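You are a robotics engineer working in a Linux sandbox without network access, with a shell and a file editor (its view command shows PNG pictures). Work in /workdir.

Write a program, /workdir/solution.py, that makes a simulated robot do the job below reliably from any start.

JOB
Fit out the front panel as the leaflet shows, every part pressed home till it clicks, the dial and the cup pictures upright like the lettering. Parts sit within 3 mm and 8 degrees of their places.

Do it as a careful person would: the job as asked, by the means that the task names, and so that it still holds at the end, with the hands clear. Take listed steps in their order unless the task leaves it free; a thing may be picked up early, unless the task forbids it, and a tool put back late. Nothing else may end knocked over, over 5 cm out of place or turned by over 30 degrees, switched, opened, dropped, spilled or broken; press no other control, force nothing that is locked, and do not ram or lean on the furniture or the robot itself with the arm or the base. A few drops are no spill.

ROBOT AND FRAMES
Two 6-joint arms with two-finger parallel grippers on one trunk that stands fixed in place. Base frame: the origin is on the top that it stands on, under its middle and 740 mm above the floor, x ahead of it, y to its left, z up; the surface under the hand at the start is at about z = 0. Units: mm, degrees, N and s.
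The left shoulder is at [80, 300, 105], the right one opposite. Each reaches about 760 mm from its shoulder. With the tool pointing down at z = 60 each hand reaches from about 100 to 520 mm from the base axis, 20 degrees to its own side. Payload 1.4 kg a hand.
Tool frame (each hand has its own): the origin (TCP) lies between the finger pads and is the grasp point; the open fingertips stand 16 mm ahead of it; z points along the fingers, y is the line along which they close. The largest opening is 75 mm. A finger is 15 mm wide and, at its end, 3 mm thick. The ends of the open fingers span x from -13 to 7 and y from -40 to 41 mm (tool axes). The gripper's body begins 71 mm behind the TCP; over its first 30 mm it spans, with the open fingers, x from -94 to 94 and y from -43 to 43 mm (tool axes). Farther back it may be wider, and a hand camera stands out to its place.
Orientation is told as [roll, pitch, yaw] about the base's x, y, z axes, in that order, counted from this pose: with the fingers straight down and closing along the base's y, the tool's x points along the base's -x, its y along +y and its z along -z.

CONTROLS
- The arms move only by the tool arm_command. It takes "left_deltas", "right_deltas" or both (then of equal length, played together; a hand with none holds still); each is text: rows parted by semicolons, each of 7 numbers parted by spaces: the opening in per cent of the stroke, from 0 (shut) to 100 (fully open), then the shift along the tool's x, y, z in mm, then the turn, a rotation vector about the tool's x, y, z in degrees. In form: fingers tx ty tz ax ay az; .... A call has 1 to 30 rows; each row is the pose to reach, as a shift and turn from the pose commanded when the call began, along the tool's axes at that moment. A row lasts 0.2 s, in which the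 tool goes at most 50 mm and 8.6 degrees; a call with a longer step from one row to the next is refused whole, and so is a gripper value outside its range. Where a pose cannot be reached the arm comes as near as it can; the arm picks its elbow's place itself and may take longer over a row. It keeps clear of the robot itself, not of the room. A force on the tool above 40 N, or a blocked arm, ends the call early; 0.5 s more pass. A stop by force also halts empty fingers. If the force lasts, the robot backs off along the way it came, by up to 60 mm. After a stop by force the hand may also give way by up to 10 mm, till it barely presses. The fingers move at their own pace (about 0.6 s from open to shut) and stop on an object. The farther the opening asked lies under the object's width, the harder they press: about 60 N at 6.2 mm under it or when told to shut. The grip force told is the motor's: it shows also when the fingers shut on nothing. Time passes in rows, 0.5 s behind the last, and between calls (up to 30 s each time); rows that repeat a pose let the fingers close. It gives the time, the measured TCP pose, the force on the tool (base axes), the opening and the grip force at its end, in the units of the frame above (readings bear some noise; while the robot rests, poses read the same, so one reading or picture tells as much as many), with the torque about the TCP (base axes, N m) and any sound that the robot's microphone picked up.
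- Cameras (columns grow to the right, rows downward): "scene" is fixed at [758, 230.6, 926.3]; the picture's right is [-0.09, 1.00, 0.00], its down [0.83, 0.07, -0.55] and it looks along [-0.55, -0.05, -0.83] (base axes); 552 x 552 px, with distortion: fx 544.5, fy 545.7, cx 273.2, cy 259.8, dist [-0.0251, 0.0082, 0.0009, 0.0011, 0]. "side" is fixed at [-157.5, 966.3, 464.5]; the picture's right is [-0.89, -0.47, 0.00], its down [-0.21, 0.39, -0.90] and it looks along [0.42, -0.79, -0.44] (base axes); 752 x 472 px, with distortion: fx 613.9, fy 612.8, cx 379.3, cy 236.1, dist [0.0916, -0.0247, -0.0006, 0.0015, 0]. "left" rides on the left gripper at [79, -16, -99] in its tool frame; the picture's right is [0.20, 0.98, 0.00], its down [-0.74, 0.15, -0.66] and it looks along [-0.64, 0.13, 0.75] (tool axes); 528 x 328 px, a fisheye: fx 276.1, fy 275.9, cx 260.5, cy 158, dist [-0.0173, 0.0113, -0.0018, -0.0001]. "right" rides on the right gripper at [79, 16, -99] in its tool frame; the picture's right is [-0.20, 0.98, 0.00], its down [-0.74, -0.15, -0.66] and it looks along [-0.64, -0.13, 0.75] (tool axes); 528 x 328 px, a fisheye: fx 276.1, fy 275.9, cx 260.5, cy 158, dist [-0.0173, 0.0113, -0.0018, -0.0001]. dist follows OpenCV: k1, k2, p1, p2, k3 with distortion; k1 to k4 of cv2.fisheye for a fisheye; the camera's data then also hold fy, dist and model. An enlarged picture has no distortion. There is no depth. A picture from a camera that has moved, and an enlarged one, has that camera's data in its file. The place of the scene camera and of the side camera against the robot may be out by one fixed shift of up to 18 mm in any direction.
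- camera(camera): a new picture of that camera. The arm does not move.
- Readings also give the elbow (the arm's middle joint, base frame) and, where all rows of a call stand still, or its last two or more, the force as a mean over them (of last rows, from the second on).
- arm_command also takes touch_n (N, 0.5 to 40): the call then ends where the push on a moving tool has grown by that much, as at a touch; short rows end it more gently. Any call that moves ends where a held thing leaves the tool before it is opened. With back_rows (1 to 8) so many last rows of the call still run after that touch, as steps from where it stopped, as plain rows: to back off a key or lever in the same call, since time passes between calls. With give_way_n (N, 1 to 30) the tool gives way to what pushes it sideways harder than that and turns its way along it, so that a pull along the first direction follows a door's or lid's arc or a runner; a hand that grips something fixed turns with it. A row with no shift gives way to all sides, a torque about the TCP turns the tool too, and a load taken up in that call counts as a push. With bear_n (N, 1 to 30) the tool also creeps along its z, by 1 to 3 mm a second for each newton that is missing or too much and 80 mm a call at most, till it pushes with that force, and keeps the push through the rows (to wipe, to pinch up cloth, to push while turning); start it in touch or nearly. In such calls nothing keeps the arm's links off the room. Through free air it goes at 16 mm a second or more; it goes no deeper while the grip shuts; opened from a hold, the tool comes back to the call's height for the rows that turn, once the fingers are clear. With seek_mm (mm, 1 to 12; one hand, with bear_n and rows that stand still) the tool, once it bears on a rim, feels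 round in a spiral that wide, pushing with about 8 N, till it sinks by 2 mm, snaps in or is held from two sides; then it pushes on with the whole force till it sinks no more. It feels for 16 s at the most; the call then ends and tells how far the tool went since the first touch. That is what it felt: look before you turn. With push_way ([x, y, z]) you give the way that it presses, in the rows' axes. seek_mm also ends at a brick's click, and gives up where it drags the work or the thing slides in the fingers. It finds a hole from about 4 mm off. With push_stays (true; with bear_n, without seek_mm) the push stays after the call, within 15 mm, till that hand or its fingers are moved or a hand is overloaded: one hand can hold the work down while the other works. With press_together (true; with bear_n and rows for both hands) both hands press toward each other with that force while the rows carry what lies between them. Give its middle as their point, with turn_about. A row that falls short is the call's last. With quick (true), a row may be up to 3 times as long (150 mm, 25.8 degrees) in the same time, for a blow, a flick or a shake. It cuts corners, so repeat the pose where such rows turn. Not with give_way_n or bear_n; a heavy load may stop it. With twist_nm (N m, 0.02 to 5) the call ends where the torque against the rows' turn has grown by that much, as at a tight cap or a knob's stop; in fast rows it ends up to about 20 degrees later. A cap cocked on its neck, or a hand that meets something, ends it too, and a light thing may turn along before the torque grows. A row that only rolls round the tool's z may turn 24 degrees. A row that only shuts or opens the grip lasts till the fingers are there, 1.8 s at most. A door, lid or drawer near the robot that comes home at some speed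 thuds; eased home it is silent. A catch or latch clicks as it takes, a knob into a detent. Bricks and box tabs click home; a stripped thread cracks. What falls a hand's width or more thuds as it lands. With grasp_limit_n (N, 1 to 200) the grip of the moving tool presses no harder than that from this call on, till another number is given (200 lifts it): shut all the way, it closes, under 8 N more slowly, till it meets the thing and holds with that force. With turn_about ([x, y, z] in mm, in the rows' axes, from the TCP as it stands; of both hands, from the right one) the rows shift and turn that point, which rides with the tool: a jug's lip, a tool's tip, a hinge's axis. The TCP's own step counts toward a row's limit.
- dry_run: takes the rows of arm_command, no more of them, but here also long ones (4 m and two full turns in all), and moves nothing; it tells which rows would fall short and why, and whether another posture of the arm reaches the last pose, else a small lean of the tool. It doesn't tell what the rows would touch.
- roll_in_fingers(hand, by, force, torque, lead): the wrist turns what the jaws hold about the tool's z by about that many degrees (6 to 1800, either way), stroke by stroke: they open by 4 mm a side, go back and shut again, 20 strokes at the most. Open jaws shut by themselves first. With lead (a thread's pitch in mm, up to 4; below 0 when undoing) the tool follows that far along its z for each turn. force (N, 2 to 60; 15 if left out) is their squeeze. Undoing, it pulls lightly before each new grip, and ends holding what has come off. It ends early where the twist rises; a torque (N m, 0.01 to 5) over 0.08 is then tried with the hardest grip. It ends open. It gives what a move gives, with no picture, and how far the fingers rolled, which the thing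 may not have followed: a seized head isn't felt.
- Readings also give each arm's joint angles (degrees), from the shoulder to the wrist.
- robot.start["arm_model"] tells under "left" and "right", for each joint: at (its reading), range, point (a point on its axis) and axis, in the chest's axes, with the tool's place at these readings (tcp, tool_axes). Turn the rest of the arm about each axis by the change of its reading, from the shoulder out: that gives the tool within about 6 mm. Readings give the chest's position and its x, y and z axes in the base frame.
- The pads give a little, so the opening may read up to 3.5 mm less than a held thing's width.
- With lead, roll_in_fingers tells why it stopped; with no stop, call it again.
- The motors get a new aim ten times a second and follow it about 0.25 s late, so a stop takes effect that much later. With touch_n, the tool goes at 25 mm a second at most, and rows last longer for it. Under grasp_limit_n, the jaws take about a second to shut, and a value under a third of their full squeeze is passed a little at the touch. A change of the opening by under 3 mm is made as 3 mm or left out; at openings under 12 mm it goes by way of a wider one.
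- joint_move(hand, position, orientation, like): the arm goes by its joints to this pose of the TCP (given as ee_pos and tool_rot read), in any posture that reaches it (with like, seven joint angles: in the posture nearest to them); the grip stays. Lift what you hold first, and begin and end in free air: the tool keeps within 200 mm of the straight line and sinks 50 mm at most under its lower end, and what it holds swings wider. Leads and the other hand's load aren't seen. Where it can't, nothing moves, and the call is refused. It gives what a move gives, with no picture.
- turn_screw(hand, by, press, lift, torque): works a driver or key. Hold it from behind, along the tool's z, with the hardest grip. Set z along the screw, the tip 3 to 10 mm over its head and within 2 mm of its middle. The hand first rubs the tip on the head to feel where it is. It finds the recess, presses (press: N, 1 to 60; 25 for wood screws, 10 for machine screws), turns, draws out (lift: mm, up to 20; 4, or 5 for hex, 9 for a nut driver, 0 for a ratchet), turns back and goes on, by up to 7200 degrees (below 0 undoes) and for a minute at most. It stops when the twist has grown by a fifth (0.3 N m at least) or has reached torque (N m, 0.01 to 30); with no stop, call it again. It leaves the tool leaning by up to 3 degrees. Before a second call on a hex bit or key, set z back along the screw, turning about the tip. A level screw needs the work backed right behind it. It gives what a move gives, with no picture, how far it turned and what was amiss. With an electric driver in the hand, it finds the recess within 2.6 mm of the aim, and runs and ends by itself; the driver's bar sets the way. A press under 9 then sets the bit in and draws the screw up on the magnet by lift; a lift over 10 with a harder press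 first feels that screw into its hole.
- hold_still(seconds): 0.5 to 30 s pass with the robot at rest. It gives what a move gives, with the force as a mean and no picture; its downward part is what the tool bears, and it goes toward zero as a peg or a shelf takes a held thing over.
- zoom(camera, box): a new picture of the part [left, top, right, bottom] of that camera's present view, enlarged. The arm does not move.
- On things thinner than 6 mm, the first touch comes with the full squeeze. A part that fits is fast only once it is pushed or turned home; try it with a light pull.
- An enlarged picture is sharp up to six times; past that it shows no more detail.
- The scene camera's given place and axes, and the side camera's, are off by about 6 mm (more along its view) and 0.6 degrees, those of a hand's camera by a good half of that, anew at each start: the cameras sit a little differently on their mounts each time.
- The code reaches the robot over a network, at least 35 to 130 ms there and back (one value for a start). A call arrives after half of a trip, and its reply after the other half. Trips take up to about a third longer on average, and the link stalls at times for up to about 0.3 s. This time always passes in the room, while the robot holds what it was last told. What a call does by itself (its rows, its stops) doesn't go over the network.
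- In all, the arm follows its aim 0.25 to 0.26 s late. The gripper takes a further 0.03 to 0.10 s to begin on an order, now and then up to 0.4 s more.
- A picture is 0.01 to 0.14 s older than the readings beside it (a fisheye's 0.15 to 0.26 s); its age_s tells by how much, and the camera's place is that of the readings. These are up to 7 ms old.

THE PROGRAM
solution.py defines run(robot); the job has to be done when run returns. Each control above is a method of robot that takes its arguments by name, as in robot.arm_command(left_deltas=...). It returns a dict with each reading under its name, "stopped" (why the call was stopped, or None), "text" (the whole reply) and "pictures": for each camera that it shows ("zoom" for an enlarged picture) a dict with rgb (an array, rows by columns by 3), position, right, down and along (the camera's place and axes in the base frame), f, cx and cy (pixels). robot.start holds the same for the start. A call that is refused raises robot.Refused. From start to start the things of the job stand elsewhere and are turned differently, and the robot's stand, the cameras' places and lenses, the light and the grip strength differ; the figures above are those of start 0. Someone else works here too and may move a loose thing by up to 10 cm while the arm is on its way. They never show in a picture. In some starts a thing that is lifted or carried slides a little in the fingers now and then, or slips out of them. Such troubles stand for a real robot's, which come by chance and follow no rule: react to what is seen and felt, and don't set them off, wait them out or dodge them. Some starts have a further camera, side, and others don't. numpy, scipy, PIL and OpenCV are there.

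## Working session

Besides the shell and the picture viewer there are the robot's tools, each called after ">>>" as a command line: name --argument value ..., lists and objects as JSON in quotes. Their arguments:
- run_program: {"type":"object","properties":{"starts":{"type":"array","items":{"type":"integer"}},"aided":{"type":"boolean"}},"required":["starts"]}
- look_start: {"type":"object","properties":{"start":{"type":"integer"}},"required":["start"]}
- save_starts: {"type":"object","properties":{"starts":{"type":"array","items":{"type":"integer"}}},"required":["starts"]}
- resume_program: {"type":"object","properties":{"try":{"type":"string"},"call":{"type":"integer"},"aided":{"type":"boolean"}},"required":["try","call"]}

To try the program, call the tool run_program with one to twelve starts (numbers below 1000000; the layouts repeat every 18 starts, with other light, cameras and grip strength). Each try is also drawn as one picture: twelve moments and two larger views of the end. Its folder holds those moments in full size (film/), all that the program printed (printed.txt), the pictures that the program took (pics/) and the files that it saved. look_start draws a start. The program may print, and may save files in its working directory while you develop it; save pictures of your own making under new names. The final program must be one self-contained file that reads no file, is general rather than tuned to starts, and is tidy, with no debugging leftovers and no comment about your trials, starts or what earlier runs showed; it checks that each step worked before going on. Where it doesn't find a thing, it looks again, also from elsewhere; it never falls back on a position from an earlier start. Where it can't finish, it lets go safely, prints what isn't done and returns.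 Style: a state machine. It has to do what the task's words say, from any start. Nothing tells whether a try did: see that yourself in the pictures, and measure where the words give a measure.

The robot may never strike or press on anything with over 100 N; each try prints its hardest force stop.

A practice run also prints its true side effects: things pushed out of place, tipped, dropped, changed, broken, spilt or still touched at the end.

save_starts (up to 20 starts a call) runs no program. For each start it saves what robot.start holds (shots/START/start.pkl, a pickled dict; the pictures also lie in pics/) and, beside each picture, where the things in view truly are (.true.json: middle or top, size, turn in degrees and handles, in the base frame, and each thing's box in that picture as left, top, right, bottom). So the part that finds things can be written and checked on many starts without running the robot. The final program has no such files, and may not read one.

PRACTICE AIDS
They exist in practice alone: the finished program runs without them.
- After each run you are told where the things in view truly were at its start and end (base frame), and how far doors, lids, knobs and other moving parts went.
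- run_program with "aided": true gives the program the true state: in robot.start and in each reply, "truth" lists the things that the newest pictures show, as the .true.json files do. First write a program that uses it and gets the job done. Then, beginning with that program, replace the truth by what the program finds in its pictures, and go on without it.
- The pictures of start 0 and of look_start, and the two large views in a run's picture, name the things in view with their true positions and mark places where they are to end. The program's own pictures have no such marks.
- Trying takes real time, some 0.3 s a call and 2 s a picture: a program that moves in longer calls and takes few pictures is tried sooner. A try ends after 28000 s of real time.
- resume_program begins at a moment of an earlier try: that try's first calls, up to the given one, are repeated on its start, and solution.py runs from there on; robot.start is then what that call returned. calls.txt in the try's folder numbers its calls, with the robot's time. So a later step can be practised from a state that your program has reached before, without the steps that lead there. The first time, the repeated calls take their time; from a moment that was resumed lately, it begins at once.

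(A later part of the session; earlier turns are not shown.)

```bash
cd /workdir && cat src/g_arm.py src/h_parts.py src/i_terrain.py
```

```text
# --------------------------------------------------------------------------- moving an arm
OPEN = 75.0


class Blocked(Exception):
    """A move was stopped, or there is no way to make it."""


class Arm:
    """An arm with its hand and camera. Poses are true ones, angles q are in terms of the motors' readings.

    errors: the joints' offsets and their sag in degrees per N m. force: what the fingertips are to exert, in base axes.
    """
    SAG = np.array([0.0, 0.03, 0.15, 0.5, 1.0, 1.7])
    STIFFNESS = np.array([72.0, 74.0, 74.0, 14.0, 14.0, 12.0])
    FRICTION = np.array([0.42, 0.35, 0.35, 0.66, 0.66, 0.62])
    FRICTION_PER_LOAD = np.array([0.0, 0.075, 0.085, 0.0, 0.0, 0.0])
    FRICTION_MIDDLE = np.array([0.0, -0.05, -0.22, -0.06, 0.0, 0.0])
    SUBSETS = [np.array([k >> j & 1 for j in range(6)], bool) for k in range(1, 64)]

    def __init__(self, robot, hand):
        self.robot, self.hand, self.side = robot, hand, 1 if hand == "left" else -1
        self.kin = Kinematics(robot.start["arm_model"][hand], np.array(robot.start["chest position"], float))
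        self.errors = np.concatenate([np.zeros(6), self.SAG])
        self.opening, self.gain, self.clicks, self.anchored = OPEN, None, 0, False
        self.force, self.point, self.bias = np.zeros(3), np.array([2.0, 0.0, 16.0]), np.zeros(6)
        self.take(robot.start)
        self.aim = self.kin.fk(self.q)
        self.fisheye = View(robot.start["pictures"][hand])
        self.mount = pose((inv(self.aim) @ self.fisheye.T)[:3, :3], (79.2, -16.3 * self.side, -99.8))

    def take(self, reply):
        self.reply = reply
        self.q = self.kin.ik(pose(from_rpy(reply[self.hand + "_tool_rot"]), reply[self.hand + "_ee_pos"]))
        joints = self.kin.from_reading(reply[self.hand + "_joint angles"])
        if not np.abs(self.q - joints).max() < 1.0:
            self.q = joints
        self.width = float(reply[self.hand + "_grip_width"])
        self.clicks += sum("snap" in line or "click" in line for line in reply["text"].splitlines() if "heard" in line)

    def true_angles(self, q, errors=None):
        errors = self.errors if errors is None else errors
        return q + errors[:6] + errors[6:] * self.kin.loads(q)

    def tool(self, q=None, errors=None):
        return self.kin.fk(self.true_angles(self.q if q is None else q, errors))

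    def angles_for(self, T):
        q = wanted = self.kin.ik(T)
        for _ in range(0 if np.isnan(q).any() else 2):
            q = q + wanted - self.true_angles(q)
        return q

    def lead(self, q, way):
        """The aim that brings the joints to q when they move this way, against their friction and the force."""
        aim = q + self.bias + self.FRICTION_MIDDLE + (self.FRICTION + self.FRICTION_PER_LOAD * np.abs(self.kin.loads(q))) * way
        if self.force.any():
            aim += np.degrees(self.kin.torques(self.true_angles(q), self.point, self.force) / self.STIFFNESS)
        aim[2] = max(aim[2], 4.0)
        return self.kin.fk(np.clip(aim, self.kin.low + 0.2, self.kin.high - 0.2))

    def command(self, aims, **options):
        """Plays these aims of the tool, with further rows between them where a step is too long. Raises Blocked at a stop."""
        rows = [self.aim]
        for aim in aims:
            mm, degrees = apart(rows[-1], aim)
            n, start = int(max(mm / 48, degrees / 8.3)) + 1, rows[-1]
            rows += [blend(start, aim, (k + 1) / n) for k in range(n)]
        for batch in np.array_split(np.array(rows[1:]), math.ceil((len(rows) - 1) / 30)):
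            text = "; ".join(" ".join(f"{v:.3f}" for v in (self.opening / OPEN * 100, *step_between(self.aim, aim))) for aim in batch)
            self.take(self.robot.arm_command(**{self.hand + "_deltas": text}, **options))
            self.aim = batch[-1]
            if self.reply["stopped"]:
                self.aim, self.anchored = self.kin.fk(self.q), False
                raise Blocked(self.reply["stopped"])

    def follow(self, path, step=40.0):
        """Goes through these angles in rows of at most step mm."""
        aims, q = [], self.q
        for goal in path:
            way = np.sign(goal - q) * (np.abs(goal - q) > 0.1)
            aims += [self.lead(x, way) for x in np.linspace(q, goal, 2 + int(np.abs(goal - q).max() * 20 / step))[1:]]
            q = goal
        rows = [self.aim]
        for aim, following in zip(aims, aims[1:]):
            mm, degrees = apart(rows[-1], following)
            if mm > step or degrees > 8.2 * min(1.0, step / 25):
                rows.append(aim)
        self.command(rows[1:] + [aims[-1], aims[-1], self.lead(q, 0)])

    def line(self, T, step=15.0):
        start = self.tool()
        mm, degrees = apart(start, T)
        n = int(max(mm / 25, degrees / 10)) + 1
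        path = np.array([self.angles_for(blend(start, T, (k + 1) / n)) for k in range(n)])
        if np.isnan(path).any():
            raise Blocked("out of reach")
        self.follow(path, step)

    def settle(self, T, point, tolerance, tries=5, weights=(1.0, 1.0, 0.7, 0.6, 0.6, 0.8)):
        """Brings a point of the tool to where it lies at pose T, with as few joints as will do, since each slips unevenly."""
        for _ in range(tries):
            here = self.tool() @ shift(*point)
            miss = offset_from(T @ shift(*point), here) * weights
            if np.linalg.norm(miss) < tolerance:
                break
            J = self.kin.jacobian(self.true_angles(self.q), point) * np.array(weights)[:, None]
            best = (np.inf, None)
            for moved in self.SUBSETS:
                dq = np.zeros(6)
                dq[moved] = np.linalg.solve(J[:, moved].T @ J[:, moved] + 0.01 * np.eye(moved.sum()), J[:, moved].T @ miss)
                best = min(best, (np.sum((J @ dq - miss) ** 2) + np.sum((0.13 * J[:, moved]) ** 2), dq), key=lambda x: x[0])
            if best[0] > np.sum(miss ** 2) * 1.6:
                break
            way, goal = np.sign(best[1]), self.q + best[1]
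            self.command([self.lead(self.q + best[1] * s, way * (0.6 + 0.4 * s)) for s in (0.0, 0.3, 0.6, 0.85, 1.0, 1.0)] + [self.lead(goal, 0)])
            self.bias = np.clip(self.bias + 0.5 * (goal - self.q), -1.0, 1.0)
        return offset_from(T @ shift(*point), self.tool() @ shift(*point))

    def anchor(self):
        """In free air: makes the aim, which a stop leaves uncertain, known again."""
        self.bias = np.zeros(6)
        if not self.anchored:
            aim = self.lead(self.q, 0)
            self.take(self.robot.joint_move(hand=self.hand, position=aim[:3, 3].tolist(), orientation=to_rpy(aim[:3, :3]),
                                            like=self.kin.to_reading(self.q).tolist()))
            self.aim, self.anchored = aim, not self.reply["stopped"]

    def grip(self, opening, **options):
        self.opening = min(OPEN, opening)
        self.command([self.aim] * 3, **options)

    def zoom(self, box):
        shot = Shot(self.robot.zoom(camera=self.hand, box=[int(round(v)) for v in box])["pictures"]["zoom"], self)
        self.gain = shot.gain
        return shot

    def look(self, point, size):
        """An enlarged picture of a field about size mm wide around a point."""
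        at = apply(inv(self.tool() @ self.mount), point)
        half = min(max(size / 2 * self.fisheye.f[0] / np.linalg.norm(at), 35), self.fisheye.h / 2)
        u, v = np.clip(self.fisheye.pixels(at), half, [self.fisheye.w - half, self.fisheye.h - half])
        return self.zoom((u - half, v - half, u + half, v + half))

    def find_fingers(self):
        """Refines where the camera sits on the hand, from a picture of the open fingers."""
        shot, fingers, given = self.zoom((130, 68, 390, 328)), finger_shape(self.width), self.mount

        def prior(T):
            return offset_from(inv(T), given) / np.array([4, 4, 4, 0.35, 0.35, 0.35])
        starts = [np.zeros(3), *(5 * np.eye(3)), *(-5 * np.eye(3))]
        fit = max((Fit([shot], fingers, inv(shift(*s) @ given), prior, (30, 20, 12, 8, 5, 3), 1.5) for s in starts), key=lambda f: f.support)
        if fit.support > 0.5:
            self.mount = inv(fit.T)
        return fit.support > 0.5


class Calibration:
    """A Kalman filter for the panel's place and both arms' joint offsets and sag, fed by sightings of the panel."""
    SCATTER = np.random.default_rng(1).normal(size=(30, 6)) * np.linspace(0, 1.4, 30)[np.r_[0, 29:0:-1], None] ** 0.5

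    def __init__(self, arms, x, y, yaw, earlier=None):
        self.arms, self.place = arms, np.array([x, y, yaw], float)
        self.cov = np.diag(np.array(([2.5] * 6 + [0.01, 0.08, 0.1, 0.5, 0.6, 1.0]) * 2 + [15, 15, 4]) ** 2)
        if earlier:
            self.cov[:24, :24] = earlier.cov[:24, :24]

    def panel(self, place=None):
        x, y, yaw = self.place if place is None else place
        return pose(rot((0, 0, yaw)), (x, y, PANEL_TOP))

    def loosen(self, mm):
        self.cov[-3:, -3:] += np.diag([mm, mm, mm / 4]) ** 2

    def _compare(self, shot, T, change):
        """With the state changed so: how the panel should lie from its pose T in the picture, the slope of that, and its noise."""
        arm = shot.arm
        index = np.r_[12 * self.arms.index(arm) + np.arange(12), 24:27]

        def miss(x):
            return step_between(T, inv(arm.tool(shot.q, x[:12]) @ arm.mount) @ self.panel(x[12:]))
        x, H, lever = np.concatenate([arm.errors, self.place]) + change[index], np.zeros((6, 27)), np.eye(6)
        H[:, index] = np.array([(miss(x + 0.01 * e) - miss(x)) / 0.01 for e in np.eye(15)]).T
        lever[:3, 3:] = np.cross(inv(arm.mount @ T)[:3, 3], np.eye(3)).T * math.radians(1)
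        return miss(x), H, lever @ np.diag([1.0, 1.0, 1.0, 0.35, 0.35, 0.35]) ** 2 @ lever.T

    def fit(self, shot, screens=(), tries=30):
        """The best fit of the panel to a picture, begun from poses as widely scattered as its place is in doubt."""
        expected = inv(shot.pose) @ self.panel()
        _, H, noise = self._compare(shot, expected, np.zeros(27))
        root = np.linalg.cholesky(H @ self.cov @ H.T + noise)
        whiten, best = np.linalg.inv(root) / 4, None
        for k, scatter in enumerate(self.SCATTER[:tries]):
            fit = Fit([shot], PANEL, nudged(expected, root @ scatter), lambda T: whiten @ step_between(expected, T),
                      (24, 14, 8, 5, 3) if k % 2 else (14, 8, 5, 3), 3.0, [shot.hand(), *screens])
            best = fit if best is None or fit.merit > best.merit else best
            if best.support > 0.8 and best.count > 80:
                break
        return best

    def update(self, shot, fit):
        """Takes in a sighting, unless it is poor or too far from what is known."""
        if fit.support < 0.55 or fit.count < 40:
            return False
        change = np.zeros(27)
        for _ in range(3):
            miss, H, noise = self._compare(shot, fit.T, change)
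            innovation, spread = H @ change - miss, H @ self.cov @ H.T + noise + fit.cov
            gain = self.cov @ H.T @ np.linalg.inv(spread)
            change = gain @ innovation
        self.surprise = float(innovation @ np.linalg.solve(spread, innovation))
        if self.surprise > 45:
            return False
        for k, arm in enumerate(self.arms):
            arm.errors = arm.errors + change[12 * k:12 * k + 12]
        self.place, self.cov = self.place + change[24:], self.cov - gain @ H @ self.cov
        return True
# --------------------------------------------------------------------------- what each part is and how it may be held
def tipped(degrees, toward=0.0):
    """The direction that lies this far from a part's z, toward that bearing."""
    return rot((0, 0, toward)) @ rot((0, degrees, 0)) @ EZ


class Part:
    """A part to be fitted.

    seat: its pose on the panel when it is home. entry: its height above the seat when its foot meets the rim.
    loose: the greatest such height at which it may be let go. spins: turns about its z that leave it as it was.
    rests: its directions that point up when it lies flat; leans: those when it lies on the edge of something.
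    pinches: bearing and width of the lines along which the fingers may close. They meet it at anchor and reach depth farther.
    """
    spins, leans, anchor, depth, drop_tilt, pictured, crown = [0], [], 0.0, 5.0, 15.0, False, 0.0

    def __init__(self, name, shape, tone, seat):
        self.name, self.shape, self.tone, self.seat = name, shape, tone, shift(*seat)
        self.pose, self.placed, self.home = None, False, False
        grips = [(turn(0, 0, bearing - 90) @ shift(0, 0, self.anchor) @ pose(TOOL_DOWN) @ turn(0, tilt, 0) @ shift(-2, 0, self.depth - 16), width)
                 for bearing, width in self.pinches for tilt in range(-180, 180, 4)]
        self.grips, self.widths = np.array([g for g, _ in grips]), np.array([w for _, w in grips], float)
        self.turns = np.array([turn(0, 0, a) for a in self.spins])

    def resting(self, up, yaw, point):
        """Its pose with this direction of it pointing up and its lowest corner at the height of the point."""
        R = rot((0, 0, yaw)) @ align(up, EZ)
        return pose(R, point - EZ * (self.shape.verts @ R[2]).min())

    def misfit(self, T, seat):
        """How far T lies beside and above the seat in mm, and by how many degrees it is tilted and turned."""
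        D = inv(seat) @ T
        yaw = rotvec(align(D[:3, 2], EZ) @ D[:3, :3])[2]
        turned = 0.0 if len(self.spins) > 2 else min(abs(wrap(yaw - a)) for a in self.spins)
        return math.hypot(D[0, 3], D[1, 3]), D[2, 3], between(D[:3, 2], EZ), turned

    def settle_spin(self, shot, T):
        return T


class Cap(Part):
    pinches = [(0, 22), (90, 20), (180, 22), (270, 20)]
    rests, leans = [EZ, EX, -EX, EY, -EY, -EZ], [tipped(30, a) for a in range(0, 360, 45)]
    entry, loose, depth, top, pictured = 6.7, 3.5, 0.0, 8.5, True

    def __init__(self, colour, x):
        self.spins = [0, 180] if colour == "red" else [0]
        super().__init__(colour + " cap", cap_shape(colour), colour, (x, 0, 8.8))


class Gauge(Part):
    pinches = [(a, 54) for a in range(0, 360, 15)]
    rests, leans = [EZ, -EZ] + [tipped(80, a) for a in range(0, 360, 90)], [tipped(20)]
    entry, loose, anchor, top, crown, pictured = 22.1, 12.0, 12.5, 16.9, 46.0, True

    def __init__(self):
        super().__init__("gauge", gauge_shape(), "white", (-125, 0, -4.6))

    def settle_spin(self, shot, T):
        """Turns the pose, which is given in the camera's frame, till the needle lies where the picture has it."""
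        spins = np.arange(0, 360, 2.0)
        ray = np.radians(spins + 225)
        pts = np.stack([np.outer(np.cos(ray), np.arange(4, 18)), np.outer(np.sin(ray), np.arange(4, 18)), np.full((len(ray), 14), 15.9)], -1)
        red, green, _ = np.moveaxis(np.log(shot.sample(shot.pixels(apply(T, pts))) + 12), -1, 0)
        return T @ turn(0, 0, spins[ndimage.gaussian_filter1d(np.clip(red - green, 0, 0.6).mean(1), 1, mode="wrap").argmax()])


class Lens(Part):
    pinches, spins = [(90, 17.5)], list(range(0, 360, 15))
    rests, leans = [tipped(81)], [tipped(62), tipped(102), EZ]
    entry, loose, anchor, top, crown, drop_tilt = 20.0, 11.0, 9.5, 16.5, 5.0, 5.0

    def __init__(self, colour, tone, y):
        super().__init__(colour + " lens", lens_shape(tone), tone, (100, y, -3))


class Rocker(Part):
    pinches, spins = [(0, 27), (90, 35)], [0, 180]
    rests, leans = [EZ, tipped(82), tipped(82, 90), -EZ], [tipped(58), tipped(58, 90), tipped(105)]
    entry, loose, anchor, top = 20.0, 11.0, 5.5, 14.0

    def __init__(self):
        super().__init__("rocker", rocker_shape(), "red", (141.8, 0, -3.5))


class Knob(Part):
    pinches, spins = [(90, 42)], list(range(0, 360, 15))
    rests, leans = [EZ, EX, -EZ], [tipped(20)]
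    entry, loose, depth, top, crown = 14.0, 6.0, 6.0, 14.0, 12.0

    def __init__(self, name, x):
        super().__init__(name, knob_shape(), "brown", (x, 0, 20))


def parts_in_order():
    """The parts in the order of the leaflet's steps."""
    return ([Cap(colour, x) for colour, x in zip(CAP_PICTURES, SOCKET_X)]
            + [Gauge(), Lens("orange", "orange", -22), Lens("green", "lime", 22), Rocker(), Knob("steam knob", -190), Knob("water knob", 190)])
# --------------------------------------------------------------------------- what stands on the bench
class Terrain:
    """The height of everything on the bench, on a grid of millimetres."""
    CORNER, SIZE = np.array([-300, -800]), (1200, 1600)

    def __init__(self, heights=None):
        self.heights = np.zeros(self.SIZE, np.float32) if heights is None else heights.copy()
        self._widened, self._rolled = {}, {}

    def stack(self, pts, height):
        """Raises the ground under the hull of these points to that height."""
        hull = cv2.convexHull((np.asarray(pts)[:, 1::-1] - self.CORNER[::-1]).astype(np.float32))[:, 0]
        low = np.clip(hull.min(0).astype(int) - 1, 0, self.SIZE[::-1])
        patch = self.heights[low[1]:max(0, int(hull[:, 1].max()) + 2), low[0]:max(0, int(hull[:, 0].max()) + 2)]
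        if patch.size:
            mask = cv2.fillConvexPoly(np.zeros(patch.shape, np.uint8), np.round((hull - low) * 16).astype(np.int32), 1, shift=4)
            np.maximum(patch, np.float32(height), out=patch, where=mask > 0)

    def add(self, shape, T):
        for solid in shape.solids:
            pts = apply(T, solid.verts)
            self.stack(pts, pts[:, 2].max() + (3 if solid.tone == TONE_NAMES.index("chrome") else 0))

    def _lookup(self, grid, cell, pts):
        i, j = (np.clip(((pts[..., k] - self.CORNER[k] + 0.5) / cell).astype(np.int32), 0, grid.shape[k] - 1) for k in (0, 1))
        return grid[i, j]

    def height(self, pts, margin=0):
        """The greatest height within margin mm of each point."""
        if margin not in self._widened:
            self._widened[margin] = cv2.dilate(self.heights, cv2.getStructuringElement(cv2.MORPH_ELLIPSE, (2 * margin + 1,) * 2))
        return self._lookup(self._widened[margin], 1, np.asarray(pts, float))

    def ball_gap(self, pts, radius):
        """How far balls around these points could sink."""
        if radius not in self._rolled:
            coarse = cv2.dilate(self.heights, np.ones((4, 4), np.uint8), anchor=(0, 0))[::4, ::4]
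            span = np.arange(-(radius // 4), radius // 4 + 1) * 4.0
            under = radius ** 2 - span[:, None] ** 2 - span ** 2
            self._rolled[radius] = ndimage.grey_dilation(coarse, footprint=under >= 0, structure=np.sqrt(np.maximum(under, 0)))
        return pts[..., 2] - self._lookup(self._rolled[radius], 4, pts)


FINGER_EDGE = np.array([(7, 16), (1.5, 16), (-4, 16), (-9.5, 10.6), (-15, 5.3), (-23, -4.5), (-32, -15), (-41, -26), (-51, -38), (-61, -50),
                        (8, 8), (8.5, 0), (8.5, -12), (9, -30), (9, -50)])


def hand_gaps(arm, terrain, T, q, shut, wide):
    """For stacks of poses and their angles, with the fingers anywhere from shut to wide apart: how far the hand could sink
    till the fingers touch, till they come within 5 mm of a wall, and till the rest of the hand or the arm touches."""
    def placed(local, y):
        return local @ T[:, :3, :3].transpose(0, 2, 1) + T[:, None, :3, 3] + y[..., None] * T[:, None, :3, 1]
    shut, wide = (np.broadcast_to(w, len(T))[:, None] / 2 for w in (shut, wide))
    edge = np.insert(FINGER_EDGE, 1, 0, axis=1)
    inner, outer = np.interp(edge[:, 2], [-50, -12, 16], [2.7, 0.7, 0]), np.interp(edge[:, 2], [-50, -12, 16], [22, 6.3, 2.3])
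    fingers = placed(np.tile(edge, (4, 1)), np.hstack([shut + inner, wide + outer, -shut - inner, -wide - outer]))
    rails = np.array([(x, 0, -72) for x in (-81, -55, -28, -1)] * 3 + [(-85, 0, -110), (45, -12 * arm.side, -108)], float)
    body = placed(rails, np.hstack([np.tile(wide + 18, 4), np.tile(-wide - 18, 4), np.zeros((len(T), 6))]))
    camera = placed(np.array([[87, -18 * arm.side, -109.0]]), np.zeros((len(T), 1)))
    rest = np.hstack([terrain.ball_gap(body, 10), terrain.ball_gap(camera, 20), terrain.ball_gap(arm.kin.links(q), 40)])
    return (fingers[..., 2] - terrain.height(fingers, 1)).min(1), (fingers[..., 2] - terrain.height(fingers, 5)).min(1), rest.min(1)
```

```bash
cd /workdir && cat src/j_plan.py src/k_survey.py
```

```text
# --------------------------------------------------------------------------- planning
LIFT = 35.0
PICK_SPARE, SEAT_SPARE = 14.0, 6.0
REGRIP_COST = 14.0


def shortfall(value, enough, scale):
    return (np.maximum(0.0, enough - value) / scale) ** 2


def tilt_of(T):
    return np.degrees(np.arccos(np.clip(-T[..., 2, 2], -1, 1)))


def joint_room(arm, T):
    q = arm.kin.ik(T)
    return q, arm.kin.slack(q - arm.errors[:6])


def strain(arm, terrain, T, widths, spare, rise=0.0, lift=LIFT):
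    """The cost of having the hand at each pose, or rise mm over it, with the lift above it; and how far it could sink from there."""
    shape = T.shape[:-2]
    T, widths = T.reshape(-1, 4, 4), np.broadcast_to(widths, shape).ravel()
    cost, gap = np.full(len(T), np.inf), np.zeros(len(T))
    k = np.nonzero((T[:, 2, 2] < -0.45) & (np.abs(T[:, 2, 1]) < 0.55))[0]
    q, room = joint_room(arm, T[k])
    room = np.minimum(room, joint_room(arm, raised(T[k], lift))[1] + 1)
    k, q, room = k[room > 3], q[room > 3], room[room > 3]
    if len(k):
        tips, walls, body = hand_gaps(arm, terrain, T[k], q, widths[k], np.minimum(OPEN, widths[k] + spare))
        fair = (shortfall(room, 14, 4) + shortfall(body + rise, 16, 5) + 4 * (walls + rise < 0) + shortfall(tips + rise, 3, 2)
                + (tilt_of(T[k]) / 25) ** 2 + (T[k, 2, 1] / 0.17) ** 2)
        cost[k], gap[k] = np.where((tips + rise > 0.3) & (body + rise > 2), fair, np.inf), np.minimum(tips, body - 3)
    return cost.reshape(shape), gap.reshape(shape)


class Planner:
    """Chooses grips, and where a part is put down between two grips, so that it ends on its seat at the least cost."""

    def __init__(self, part, seat, terrains, spots):
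        self.part, self.seat, self.terrains, self.spots = part, seat, terrains, spots
        self.onward = {arm: self.seat_costs(arm, part.grips, part.widths)[0].min(0) for arm in terrains}
        self.stops = self.stop_values = None

    def seat_costs(self, arm, grips, widths):
        """By the part's spin and by grip: the cost of seating it, and the height over the seat at which it is let go."""
        T = (self.seat @ self.part.turns)[:, None] @ grips
        cost, gap = strain(arm, self.terrains[arm], T, widths, SEAT_SPARE, self.part.loose, self.part.entry + 22)
        grazing = shortfall((T @ arm.mount)[..., 2, 3] - self.seat[2, 3], 85, 35)
        return cost + grazing + 2.0 * (gap < 1) + 0.5 * (tilt_of(T) / 25) ** 2, np.clip(1.5 - gap, 0, self.part.loose)

    def pick_costs(self, arm, poses):
        """By pose, spin and grip: the cost of taking the part up."""
        T = (poses[:, None] @ self.part.turns)[:, :, None] @ self.part.grips
        return strain(arm, self.terrains[arm], T, self.part.widths, PICK_SPARE)[0]

    def put_costs(self, arm, grips, widths):
        """By stop, spin and grip: the cost of putting the part down, and the hand's pose. It may be let go a little tilted."""
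        rests = (self.stops[:, None] @ self.part.turns)[:, :, None]
        T = rests @ grips
        pitch = np.degrees(np.arctan2(T[..., 2, 0], -T[..., 2, 2]))
        eased = np.round(np.sign(pitch) * np.clip(np.abs(pitch) - 34, 0, self.part.drop_tilt) / 5) * 5
        for a in np.unique(eased[eased != 0]):
            T[eased == a] = T[eased == a] @ shift(2, 0, 14) @ turn(0, a, 0) @ shift(-2, 0, -14)
            T[eased == a, 2, 3] += self.part.shape.radius * 0.01 * abs(a)
        return strain(arm, self.terrains[arm], T, widths, PICK_SPARE)[0] + 0.3 * np.abs(eased), T

    def allow_regrips(self):
        """Adds the ways that lead by the free spots of the bench."""
        if self.stops is not None or not len(self.spots):
            return
        part = self.part
        self.stops = np.array([part.resting(up, yaw, spot) for spot in self.spots for up in part.rests
                               for yaw in range(0, 360, 360 if len(part.pinches) * len(part.spins) > 12 and abs(up[2]) > 0.99 and not part.pictured else 30)])
        picks = {arm: self.pick_costs(arm, self.stops).min(1) for arm in self.terrains}
        puts = {arm: self.put_costs(arm, part.grips, part.widths)[0].min(1) for arm in self.terrains}
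        for _ in range(4):
            self.stop_values = REGRIP_COST + np.min([(picks[arm] + self.onward[arm]).min(1) for arm in self.terrains], 0)
            for arm in self.terrains:
                self.onward[arm] = np.minimum(self.onward[arm], (puts[arm] + self.stop_values[:, None]).min(0))

    def pick(self, T, shunned=()):
        """The arm, the hand's pose and the width for taking the part up from pose T; None if there is no way."""
        while True:
            best = (np.inf, None)
            hands = (T @ self.part.turns)[:, None] @ self.part.grips
            for arm in self.terrains:
                cost = self.pick_costs(arm, T[None])[0] + self.onward[arm]
                for other, failed in shunned:
                    if other is arm:
                        cost += 12 * (np.einsum("...ij,ij", hands[..., :3, :3], failed[:3, :3]) > 2.85)
                s, g = np.unravel_index(cost.argmin(), cost.shape)
                best = min(best, (cost[s, g], (arm, hands[s, g], self.part.widths[g])), key=lambda x: x[0])
            if best[0] < REGRIP_COST + 12 or self.stops is not None or not len(self.spots):
                return best[1]
            self.allow_regrips()

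    def carry(self, arm, grip, width, may_seat=True):
        """For a part that is held: ("seat", the hand's pose, the height of letting go), ("stop", the hand's pose, 0) or None."""
        cost, release = (x[:, 0] for x in self.seat_costs(arm, grip[None], width))
        cost, s = cost + (0 if may_seat else np.inf), cost.argmin()
        if cost[s] > REGRIP_COST + 8:
            self.allow_regrips()
        if self.stops is not None:
            put, hands = self.put_costs(arm, grip[None], width)
            total = put[..., 0] + np.minimum(self.stop_values, 500)[:, None] + np.linalg.norm(self.stops[:, :3, 3] - arm.tool()[:3, 3], axis=1)[:, None] / 300
            k = np.unravel_index(total.argmin(), total.shape)
            if total[k] < cost[s]:
                return "stop", hands[k][0], 0.0
        return ("seat", self.seat @ self.part.turns[s] @ grip, float(release[s])) if np.isfinite(cost[s]) else None


VIEW_POSES = np.array([pose(rot((0, 0, yaw)) @ TOOL_DOWN @ rot((0, tilt, 0))) @ shift(-5, 0, -back)
                       for yaw in range(0, 360, 15) for tilt in range(-45, 31, 15) for back in (65, 100, 150, 220)])


def viewpoint(arm, terrain, point, facing=None, used=()):
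    """The cost and the pose of the best view of a point, toward a face of it if given, and away from the eyes already used."""
    T = shift(*point) @ VIEW_POSES
    q, room = joint_room(arm, T)
    T, q, room = T[room > 4], q[room > 4], room[room > 4]
    if not len(T):
        return np.inf, None
    tips, _, body = hand_gaps(arm, terrain, T, q, OPEN, OPEN)
    sight = (T @ arm.mount)[:, :3, 3] - point
    far = np.linalg.norm(sight, axis=1)
    way = sight / far[:, None]
    line = point + way[:, None] * np.arange(30, 150, 8.0)[:, None]
    cost = (shortfall(room, 10, 4) + shortfall(np.minimum(tips, body), 40, 8) + ((far - 180) / 50) ** 2 + np.abs(q - arm.q).max(1) / 90
            + 20 * (line[..., 2] < terrain.height(line, 5)).any(1) + 1e4 * (np.minimum(tips, body) < 15))
    cost += shortfall(way[:, 2], 0.85, 0.12) if facing is None else shortfall(way @ facing, 0.75, 0.1) + shortfall(way[:, 2], 0.6, 0.1)
    for eye in used:
        cost += shortfall(np.linalg.norm(way - unit(eye - point), axis=1), 0.6, 0.15)
    return float(cost.min()), T[cost.argmin()]


def tucked(azimuth, roll=0.0):
    return np.array([azimuth, -14.0, 92.0, 92.0, 0.0, roll])


def route(arm, terrain, goal, load=None):
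    """Angles to pass on the way to the goal angles, well clear of everything; None if there is no such way.
    load: the middle, in the tool's frame, of a part that is held."""
    def lifted(q, dz):
        up = arm.angles_for(raised(arm.tool(q), dz))
        return [up] if dz and arm.kin.slack(up) > 1 else []
    middle = (arm.q + goal) / 2
    ways = [lifted(arm.q, a) + lifted(goal, b) for a, b in ((0, 0), (30, 0), (0, 30), (30, 30), (60, 30), (30, 60), (70, 70))]
    ways += [lifted(arm.q, a) + via + lifted(goal, a) for a in (0, 35) for via in (
        [tucked(middle[0], middle[5])], [tucked(arm.q[0], arm.q[5]), tucked(goal[0], goal[5])], [tucked(arm.q[0], goal[5]), tucked(goal[0], goal[5])],
        [tucked(arm.q[0], arm.q[5]), tucked(goal[0], arm.q[5]), tucked(goal[0], goal[5])])]
    best = (np.inf, None)
    for way in ways:
        corners = [arm.q] + way + [goal]
        q = np.vstack([np.linspace(a, b, 2 + int((np.abs(b - a) / [2, 2, 2, 4, 4, 6]).max())) for a, b in zip(corners, corners[1:])])
        q += arm.true_angles(middle) - middle
        T = np.array([arm.kin.fk(x) for x in q])
        tips, walls, body = hand_gaps(arm, terrain, T, q, arm.width, max(arm.width, arm.opening))
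        gaps = [walls, body, terrain.ball_gap(apply_each(T, (0, 0, 5)), 10) + 5]
        gap = np.min(gaps + ([] if load is None else [terrain.ball_gap(apply_each(T, load), 20)]), 0)
        travel = np.concatenate([[0], np.cumsum(np.linalg.norm(np.diff(T[:, :3, 3], axis=0), axis=1))])
        wanted = np.minimum(22, np.minimum(gap[0] + 0.3 * travel, gap[-1] + 0.3 * (travel[-1] - travel)))
        if (gap > np.minimum(wanted - 12, 6)).all():
            best = min(best, (len(q) / 10 + travel[-1] / 150 + shortfall(gap, wanted, 3).max(), corners[1:]), key=lambda x: x[0])
    return best[1]
# --------------------------------------------------------------------------- the bench from above
class Overhead:
    """How well each tone shows at height z, on cells of the bench, as a mean over pictures; steep views count most."""
    CELL = 2
    SIZE = (Terrain.SIZE[0] // CELL, Terrain.SIZE[1] // CELL)

    def __init__(self, shots, z, tones, hidden=()):
        self.weight, self.maps = np.zeros(self.SIZE, np.float32), {t: np.zeros(self.SIZE, np.float32) for t in tones}
        cells = np.array([[0, self.CELL, Terrain.CORNER[0]], [self.CELL, 0, Terrain.CORNER[1]], [0, 0, z], [0, 0, 1.0]])
        for shot in shots:
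            back = inv(shot.pose)
            rays = shot.coarse_rays()
            steep = np.maximum(0, -(rays @ back[:3, 2]) / np.linalg.norm(rays, axis=2))
            clear = ~shot.covered([shot.hand(2)] + [(shape, back @ T, 3) for shape, T in hidden]) & (steep > 0.3)
            weight = cv2.resize((clear * steep ** 5 * (250 / shot.pose[2, 3]) ** 2).astype(np.float32), (shot.w, shot.h), interpolation=cv2.INTER_NEAREST)
            weight = cv2.erode(weight, np.ones((3, 3)), borderValue=0)
            H = np.array([[shot.f[0], 0, shot.c[0]], [0, shot.f[1], shot.c[1]], [0, 0, 1]]) @ back[:3] @ cells
            weight, rgb = (cv2.warpPerspective(x, H, self.SIZE[::-1], flags=cv2.INTER_LINEAR | cv2.WARP_INVERSE_MAP) for x in (weight, shot.blurred(1)))
            weight *= H[2, 0] * np.arange(self.SIZE[1]) + (H[2, 1] * np.arange(self.SIZE[0]) + H[2, 2])[:, None] > 0
            seen = weight > 0
            features = colour_features(rgb[seen])
            self.weight += weight
            for tone in tones:
                self.maps[tone][seen] += weight[seen] * likeness(features, tone)
        self.seen = self.weight > 0
        for tone in tones:
            self.maps[tone] /= np.maximum(self.weight, 1e-9)

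    def __getitem__(self, tone):
        return self.maps[tone]

    @classmethod
    def place(cls, i, j):
        return Terrain.CORNER + np.array([i, j], float) * cls.CELL

    @classmethod
    def distance(cls, point):
        i, j = np.indices(cls.SIZE) * cls.CELL
        return np.hypot(i + Terrain.CORNER[0] - point[0], j + Terrain.CORNER[1] - point[1])

    def signed(self, tone):
        """Up to 1 where the tone shows, down to -1 where something else does, 0 where nothing is seen."""
        return np.clip(self.maps[tone] * 3 - 1, -1, 1) * self.seen

    def best_places(self, patches, yaws):
        """For each yaw the best score, x and y of a pattern. Each patch is a map, the weight of its mean, and a rectangle."""
        span = np.arange(-70, 71) * 2.0 * self.CELL
        maps = {id(m): cv2.resize(m.astype(np.float32), None, fx=0.5, fy=0.5, interpolation=cv2.INTER_AREA) for m, *_ in patches}
        found = []
        for yaw in yaws:
            c, s = math.cos(math.radians(yaw)), math.sin(math.radians(yaw))
            x, y = span[:, None] * c + span * s, span * c - span[:, None] * s
            kernels = dict.fromkeys(maps, 0.0)
            for m, weight, (x0, x1, y0, y1) in patches:
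                inside = np.clip(np.minimum(np.minimum(x - x0, x1 - x), np.minimum(y - y0, y1 - y)) / (2 * self.CELL) + 0.5, 0, 1)
                kernels[id(m)] += weight * inside / inside.sum()
            score = sum(cv2.filter2D(maps[k], -1, kernels[k].astype(np.float32), borderType=cv2.BORDER_CONSTANT) for k in maps)
            i, j = np.unravel_index(score.argmax(), score.shape)
            found.append((float(score[i, j]), *self.place(2 * i + 0.5, 2 * j + 0.5), yaw))
        return sorted(found, reverse=True)


def guess_panel(shots, hidden):
    """Score, x, y and yaw of the likeliest place of the panel: a steel plate with a black bezel and a round hole."""
    top = Overhead(shots, PANEL_TOP + 3, ["mat", "black", "steel"], hidden)
    mat, black, steel = top.signed("mat"), top["black"], top.signed("steel")
    return top.best_places([(black, 2.0, (-87, 77, -18, 18)), (black, -1.0, (-87, 77, 26, 50)), (black, -1.0, (-87, 77, -50, -26)),
                            (steel, 0.4, (-215, 215, 28, 52)), (steel, 0.4, (-215, 215, -52, -28)),
                            (steel, -0.3, (-143, -107, -18, 18)), (steel, 0.2, (107, 128, -12, 12)), (steel, 0.1, (-172, -153, -18, 18)),
                            (mat, 0.15, (-220, 220, 60, 80)), (mat, 0.15, (-220, 220, -80, -60)),
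                            (mat, 0.1, (226, 246, -55, 55)), (mat, 0.1, (-246, -226, -55, 55))], range(0, 360, 4))[0]


def guess_leaflet(shots, hidden, panel):
    """The pose of the leaflet, whose foot runs about along the panel; None where it isn't in sight."""
    ground = Overhead(shots, 0, ["mat", "white"], hidden)
    mat, paper = ground.signed("mat"), ground.signed("white")
    back = panel[:2, 1] * np.sign(panel[:2, 1] @ panel[:2, 3])
    score, x, y, yaw = ground.best_places(
        [(paper, 1.0, (-205, 205, 4, 40)), (paper, 1.0, (-205, 205, 40, 160)), (np.maximum(mat, 0), -8.0, (-205, 205, 4, 160)),
         (mat, 0.7, (-210, 210, -10, 0)), (mat, 0.15, (214, 238, -8, 12)), (mat, 0.15, (-238, -214, -8, 12))],
        math.degrees(math.atan2(-back[0], back[1])) + np.arange(-39, 40, 1.5))[0]
    return pose(rot((0, 0, yaw)), (x, y, 0)) if score > 1.2 else None


def opened(mask, mm):
    """What remains of a mask of cells when all that is narrower than mm is taken off."""
    core = cv2.distanceTransform(mask.astype(np.uint8), cv2.DIST_L2, 5) * Overhead.CELL > mm / 2
    return mask & (cv2.distanceTransform((~core).astype(np.uint8), cv2.DIST_L2, 5) * Overhead.CELL <= mm / 2 + 4)


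def smooth(cells, mm):
    return cv2.GaussianBlur(cells.astype(np.float32), (0, 0), mm / Overhead.CELL)


class Ground:
    """The bench without the known things: bare mat, flat white boards, and clutter.

    Clutter may be the taller the wider it is, except near the arms' bases, where the hands have passed over it.
    """

    def __init__(self, shots, hidden, bases):
        low, high = Overhead(shots, 0, ["mat", "white"], hidden), Overhead(shots, BOARD_TOP, ["white"], hidden)
        near = tuple(ndimage.distance_transform_edt(~low.seen, return_distances=False, return_indices=True))
        self.mat = low["mat"][near] > 0.35
        white = (np.minimum(low["white"], np.where(high.seen, high["white"], 1))[near] > 0.4) & ~self.mat
        self.board = white & ~opened(white, 150)
        self.clutter = opened(low.seen & ~self.mat & ~self.board, 56)
        depth = cv2.distanceTransform((self.clutter | ~low.seen & self.clutter[near]).astype(np.uint8), cv2.DIST_L2, 5) * Overhead.CELL
        tallest = np.clip(2 * (np.min([Overhead.distance(base) for base in bases], 0) - 360), 62, 400)
        heights = np.where(depth > 0, np.clip(2 * depth, 62, tallest), BOARD_TOP * opened(self.board, 14)).astype(np.float32)
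        self.heights = cv2.resize(heights, Terrain.SIZE[::-1], interpolation=cv2.INTER_NEAREST)
        self.mat &= low.seen


class Spot:
    """A patch of colour that may be a part."""

    def __init__(self, cue, point, strength):
        self.cue, self.point, self.strength, self.visited = cue, point, strength, False
        self.solid = strength > 0.25


def find_spots(shots, hidden, ground, centre):
    """Small patches of the parts' colours, of white on the mat, and of dark on the boards.

    Those count for less that lie far from the centre or have anything but mat and board around them.
    """
    colours = ["yellow", "green", "blue", "red", "orange", "brown"]
    low, high = Overhead(shots, 14, colours + ["white", "mat"], hidden), Overhead(shots, 26, ["white", "dark"], hidden)
    wide_white = cv2.dilate(opened(smooth(low["white"], 4) > 0.5, 64).astype(np.uint8), np.ones((7, 7)))
    cues = {tone: (low[tone], 14) for tone in colours}
    cues["white"] = (low["white"] * (1 - wide_white), 14)
    cues["dark"] = (high["dark"] * np.clip(smooth(high["white"], 9) * 4 - 1.2, 0, 1) * 2, 26)
    odd = smooth(low.seen & ~ground.mat & ~ground.board, 30)
    fitting = np.clip((680 - Overhead.distance(centre)) / 250, 0, 1) * np.clip(1.6 - 3 * odd, 0, 1) * ~ground.clutter
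    spots = []
    for cue, (cells, z) in cues.items():
        strength = (smooth(cells, 5) - 2.0 * smooth(cells, 35)) * fitting
        for i, j in zip(*np.nonzero((strength > 0.06) & (strength == cv2.dilate(strength, np.ones((15, 15)))))):
            spots.append(Spot(cue, np.append(Overhead.place(i, j), z), float(strength[i, j])))
    return sorted(spots, key=lambda s: -s.strength)
```

```bash
cd /workdir && cat src/m_bench.py dev/data.py dev/lib.py dev/record.py dev/replay.py dev/x8.py dev/build.py dev/grid.py
```

```text
# --------------------------------------------------------------------------- what is known of the bench
class Bench:
    """Both arms, and all that their cameras have found."""
    RINGS = [((-12, 88, 99), (105, 70, 35, 0, -35, -70)), ((-10, 78, 92), (-62, -32, -2, 28, 58, 88))]

    def __init__(self, robot):
        self.arms, self.parts = [Arm(robot, hand) for hand in ("left", "right")], parts_in_order()
        self.stand = stand_shape([arm.kin.base for arm in self.arms])
        self.calibration = self.leaflet = self.ground = None
        self.shots, self.spots = [], []

    def seat(self, part):
        return self.calibration.panel() @ part.seat

    def place_of(self, part):
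        return self.seat(part) if part.home else part.pose

    def fixtures(self):
        things = [(self.stand, np.eye(4))] + ([(PANEL, self.calibration.panel())] if self.calibration else [])
        return things + ([] if self.leaflet is None else [(LEAFLET, self.leaflet)])

    def known_parts(self, but=None):
        return [(part.shape, self.place_of(part)) for part in self.parts if part is not but and self.place_of(part) is not None]

    def screens(self, shot, but=None):
        back = inv(shot.pose)
        return [(shape, back @ T, 1.5) for shape, T in self.known_parts(but)]

    def terrain(self, arm, but=None):
        """All that this arm has to keep clear of, with the other arm parked."""
        terrain = Terrain(self.ground and self.ground.heights)
        for shape, T in [(self.stand, np.eye(4)), (PANEL, self.calibration.panel())] + self.known_parts(but):
            terrain.add(shape, T)
        if self.leaflet is not None:
            for depth in range(0, 140, 3):
                terrain.stack(apply(self.leaflet, rect(430, 196 - depth, 0, 0, 96 + depth / 2)), 2 * depth + 6)
        for spot in self.spots:
            if spot.solid:
                terrain.stack(circle(26, 0, *spot.point[:2]), 31)
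        other = self.arms[arm is self.arms[0]]
        terrain.stack(np.vstack([circle(130, 0, *other.kin.base[:2]), circle(220, 0, *other.tool(self.parked(other))[:2, 3])]), 500)
        return terrain

    @staticmethod
    def parked(arm):
        return tucked(100 * arm.side)

    def travel(self, arm, goal, but=None, load=None):
        """Moves an arm to these angles, clear of everything, once the other arm is out of the way."""
        for mover, q in ((other, self.parked(other)) for other in self.arms if other is not arm):
            if np.abs(mover.q - q).max() > 8:
                self._travel(mover, q, None, None)
        self._travel(arm, goal, but, load)

    def _travel(self, arm, goal, but, load):
        path = None if np.isnan(goal).any() else route(arm, self.terrain(arm, but), goal, load)
        if path is None:
            raise Blocked("no free way")
        arm.anchor()
        arm.follow(path)

    def view(self, point, facing=None, used=(), arms=None):
        """Brings a camera to where it sees a point well; returns that arm."""
        views = [(*viewpoint(arm, self.terrain(arm), point, facing, used), arm) for arm in arms or self.arms]
        cost, T, arm = min(views, key=lambda v: v[0])
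        if cost > 5000:
            raise Blocked("no place to look from")
        arm.opening = OPEN
        self.travel(arm, arm.angles_for(T))
        return arm

    def sweep(self, offset):
        """Takes pictures all round each arm, from close above its base."""
        self.shots = []
        for arm in self.arms:
            arm.opening = OPEN
            for posture, azimuths in self.RINGS:
                for azimuth in azimuths:
                    arm.follow([np.array([(azimuth + offset) * arm.side, *posture, 0.0, 0.0])])
                    self.shots.append(arm.zoom((100, 0, 428, 328)))
            arm.follow([self.parked(arm)])

    def find_panel(self):
        """Finds the panel in the sweep's pictures, and learns from them what it can about the arms."""
        x, y, yaw = guess_panel(self.shots, [(self.stand, np.eye(4))])[1:]

        def showing(guess):
            def share(shot):
                T = inv(shot.pose) @ guess.panel()
                return np.sum(250 / np.linalg.norm(apply(T, Matches(shot, PANEL, T, 3, 6.0, [shot.hand()]).pts), axis=1))
            return [shot for shot in sorted(self.shots, key=share, reverse=True) if share(shot) > 30]
        guesses = [Calibration(self.arms, x, y, yaw + flip, self.calibration) for flip in (0, 180)]
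        self.calibration = max(guesses, key=lambda guess: sum(guess.fit(shot, tries=12).merit for shot in showing(guess)[:3]))
        return sum(self.see_panel(shot) for shot in showing(self.calibration)) >= 2

    def calibrate(self, arm):
        """Looks at the near stretch of the panel from several sides."""
        points = sorted(apply(self.calibration.panel(), [(x, 0, 0) for x in (-140, -70, 0, 70, 140)]), key=lambda p: np.linalg.norm(p - arm.kin.base))
        ways = []
        for point in (points[0], points[0], points[2], points[1]):
            self.view(point, used=[point + way for way in ways], arms=[arm])
            shot = arm.look(point, 220)
            ways.append(shot.pose[:3, 3] - point)
            self.see_panel(shot)

    def see_panel(self, shot):
        return self.calibration.update(shot, self.calibration.fit(shot, self.screens(shot)))

    def map_ground(self):
        self.leaflet = None
        self.leaflet = guess_leaflet(self.shots, self.fixtures(), self.calibration.panel())
        hidden = self.fixtures() + self.known_parts()
        self.ground = Ground(self.shots, hidden, [arm.kin.base for arm in self.arms])
        self.spots = find_spots(self.shots, hidden, self.ground, self.calibration.place)
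exec(open('/workdir/dev/lib.py').read())
DIRS={s:('012' if s in (7,9) else '013' if s<7 else '014')+f'_start{s}' for s in range(18)}
COL=dict(yellow=(0,255,255),green=(0,255,0),blue=(255,80,0),red=(0,0,255),orange=(0,140,255),brown=(30,60,120),white=(255,255,255),dark=(255,0,255))
def load(s,fresh=False):
    """bench with sweep shots, calibrated; looks=[(shot,name,point)]; truth"""
    robot=Replay(DIRS[s]); b=Bench(robot); x=pickle.load(open(robot.dir+'/looks.pkl','rb')); idx={n:(name,p) for n,name,p in x['looks']}
    cf=f'/workdir/cache/cal{s}.pkl'; c=pickle.load(open(cf,'rb')) if os.path.exists(cf) and not fresh else None
    looks,cal=[],[]
    for n,(name,kw,r) in enumerate(robot.log):
        if name=='zoom':
            a=b.arms[kw['camera']=='right']; robot.n=n
            if kw['box']==[130,68,390,328] and len(b.shots)==0:
                if c is None: a.find_fingers()
            elif len(b.shots)<24: b.shots.append(a.zoom(kw['box']))
            elif n in idx: looks.append((a.zoom(kw['box']),*idx[n]))
            else: cal.append(a.zoom(kw['box']))
        elif 'refused' not in r:
            for a in b.arms: a.take(r)
    if c is None:
        ok=b.find_panel(); p0=b.calibration.place.copy(); oks=[b.see_panel(x) for x in cal]
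        c=dict(mounts=[a.mount for a in b.arms],errors=[a.errors for a in b.arms],place=b.calibration.place,cov=b.calibration.cov,ok=ok,oks=oks,p0=p0); pickle.dump(c,open(cf,'wb'))
    for a,m,e in zip(b.arms,c['mounts'],c['errors']): a.mount,a.errors=m,e
    b.calibration=Calibration(b.arms,*c['place']); b.calibration.cov=c['cov']; b.c=c; b.cal_shots=cal
    return b,looks,x['truth']
def show_ground(ground,spots,leaf,truth):
    h=ground.heights[::2,::2]; im=np.dstack([np.where(h>20,80,h*20),ground.mat*70+np.where(h>20,0,h*20),np.where(h>20,60+h*.45,h*20)]).astype(np.uint8)[::-1,::-1].copy()
    P=lambda p:(int((800-p[1])/2),int((900-p[0])/2))
    if leaf is not None: cv2.polylines(im,[np.array([P(p) for p in apply(leaf,rect(420,193,0,0,96))])],True,(255,255,0),1)
    for t in truth:
        if 'leaf' in t['name'] or 'board' in t['name']: cv2.polylines(im,[np.array([P(p) for p in apply(pose(rot((0,0,t['yaw'])),t['centre']),rect(*t['size'][:2],0))])],True,(0,0,255),1)
        else: cv2.drawMarker(im,P(t['centre']),(0,0,0),cv2.MARKER_CROSS,14,2)
    for s in spots: cv2.circle(im,P(s.point),int(3+s.strength*14),COL[s.cue],2)
    return im
def pmap(f,xs):
    import multiprocessing as mp
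    cv2.setNumThreads(1)
    with mp.get_context('fork').Pool(2) as p: return p.map(f,list(xs),1)
import glob as _g, pickle, json, os, sys, time
for _f in sorted(_g.glob('/workdir/src/*.py')):
    exec(compile(open(_f).read(),_f,'exec'))
sys.path.insert(0,'/workdir/dev')
from grid import grid
np.set_printoptions(precision=2,suppress=True,linewidth=170)
exec(open('/workdir/dev/vis.py').read())
exec(open('/workdir/dev/bundle.py').read())
exec(open('/workdir/dev/replay.py').read())
exec(open('/workdir/dev/truth.py').read())
import pickle as _pickle, time as _time, traceback as _tb
class Recorder:
    def __init__(s,robot):
        s.robot,s.start,s.Refused,s.log=robot,robot.start,robot.Refused,[]
    def __getattr__(s,name):
        def call(**kw):
            try: r=getattr(s.robot,name)(**kw)
            except s.Refused as e:
                s.log.append((name,kw,{'refused':str(e)})); raise
            s.log.append((name,kw,{**r,'pictures':{k:{**p,'rgb':None} for k,p in r.get('pictures',{}).items()}})); return r
        return call
_plain_run=run
def run(robot):
    r=Recorder(robot); t0=_time.time(); c0=_time.process_time()
    try: _plain_run(r)
    except Exception: print(_tb.format_exc()[-900:])
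    finally:
        _pickle.dump(dict(start=robot.start,log=r.log),open('log.pkl','wb'))
        print(f'calls {len(r.log)} real {_time.time()-t0:.0f} cpu {_time.process_time()-c0:.0f} began {_time.strftime("%M:%S",_time.gmtime(t0))}')
class Diverged(BaseException): pass
class Replay:
    class Refused(Exception): pass
    def __init__(s,d,strict=False):
        d=d if d.startswith('/') else _g.glob('/workdir/runs/'+d)[0]
        x=pickle.load(open(d+'/log.pkl','rb')); s.dir,s.start,s.log,s.n,s.strict,s.stop=d,x['start'],x['log'],0,strict,None
        s.files=sorted((f for f in _g.glob(d+'/pics/*_zoom.png')),key=lambda f:int(f.split('/')[-1].split('_')[0]))
        s.zoom_index=np.cumsum([n=='zoom' and 'refused' not in r for n,k,r in s.log])-1
    def reply(s,n):
        r=s.log[n][2]
        if s.log[n][0]=='zoom': r={**r,'pictures':{'zoom':{**r['pictures']['zoom'],'rgb':cv2.imread(s.files[s.zoom_index[n]])[:,:,::-1].copy()}}}
        return r
    def __getattr__(s,name):
        def call(**kw):
            if s.n>=len(s.log) or s.n==s.stop or s.log[s.n][0]!=name or (s.strict and s.log[s.n][1]!=kw): raise Diverged(f'call {s.n}: {name}')
            s.n+=1
            if 'refused' in s.log[s.n-1][2]: raise s.Refused(s.log[s.n-1][2]['refused'])
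            return s.reply(s.n-1)
        return call
def run(robot):
    import pickle
    b=Bench(robot)
    for a in b.arms:
        a.anchor(); a.follow([tucked(0),b.parked(a)]); a.find_fingers()
    b.sweep(0); ok=b.find_panel(); b.map_ground()
    for a in b.arms: b.calibrate(a)
    b.map_ground()
    truth={}
    for r in [robot.start]+[x[2] for x in robot.log]:
        for t in r.get('truth',[]):
            if not any(k[0]==t['name'] and np.hypot(*(np.array(k[1])-t['centre'])[:2])<(30 if 'knob' in t['name'] or 'board' in t['name'] else 999) for k in truth): truth[t['name'],tuple(t['centre'])]=t
    parts=[t for t in truth.values() if any(w in t['name'] for w in ('button cap','gauge','pilot lens','rocker','walnut')) and np.hypot(*t['centre'][:2])<800]
    rng=np.random.default_rng(0); jobs=[(t['name'],np.array(t['centre'])+[*rng.normal(0,5,2),0]) for t in parts]
    for s in b.spots:
        if len(jobs)<len(parts)+3 and min(np.hypot(*(s.point-p)[:2]) for n,p in jobs)>45: jobs.append(('spot '+s.cue,s.point))
    jobs.sort(key=lambda j:math.atan2(j[1][1],j[1][0])); looks=[]
    for n,p in jobs:
        try: a=b.view(p); a.look(p,130); looks.append((len(robot.log)-1,n,p))
        except Blocked as e: print(n,e)
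    if b.leaflet is not None:
        a=b.arms[int(b.leaflet[1,3]<0)]; p=apply(b.leaflet,(0,85,170)); az=math.degrees(math.atan2(*(p-a.kin.base)[1::-1]))
        a.opening=OPEN; b.travel(a,np.array([az,-14,76,85,0,0.])); a.look(p,500); looks.append((len(robot.log)-1,'leaflet',p))
    pickle.dump(dict(looks=looks,truth=list(truth.values())),open('looks.pkl','wb')); print(ok,len(parts))
import sys,glob
# usage: build.py [main file] ; concatenates src/*.py (+ experiment main)
parts=sys.argv[1:] 
if len(parts)==0: files=sorted(glob.glob('/workdir/src/*.py'))
else:
    upto=parts[0]; files=[f for f in sorted(glob.glob('/workdir/src/*.py')) if f.split('/')[-1][0]<=upto]+parts[1:]
open('/workdir/solution.py','w').write('\n'.join(open(f).read().rstrip('\n')+'\n\n' for f in files).rstrip('\n')+'\n')
import sys,cv2,numpy as np
def grid(out,files,cols=3,size=None,label=True):
    ims=[cv2.imread(f) if isinstance(f,str) else f for f in files]
    if size: ims=[cv2.resize(i,(size,int(size*i.shape[0]/i.shape[1])),interpolation=cv2.INTER_CUBIC if size>i.shape[1] else cv2.INTER_AREA) for i in ims]
    h=max(i.shape[0] for i in ims); w=max(i.shape[1] for i in ims)
    rows=(len(ims)+cols-1)//cols
    g=np.zeros((rows*h,cols*w,3),np.uint8)
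    for k,i in enumerate(ims):
        r,c=divmod(k,cols); g[r*h:r*h+i.shape[0],c*w:c*w+i.shape[1]]=i
        if label and isinstance(files[k],str): cv2.putText(g,files[k].split('/')[-1][:-4],(c*w+3,r*h+14),0,0.5,(255,0,255),1)
    cv2.imwrite(out,g)
if __name__=='__main__':
    grid('/workdir/pics/g.png',sys.argv[3:],int(sys.argv[1]),int(sys.argv[2]) or None)
```

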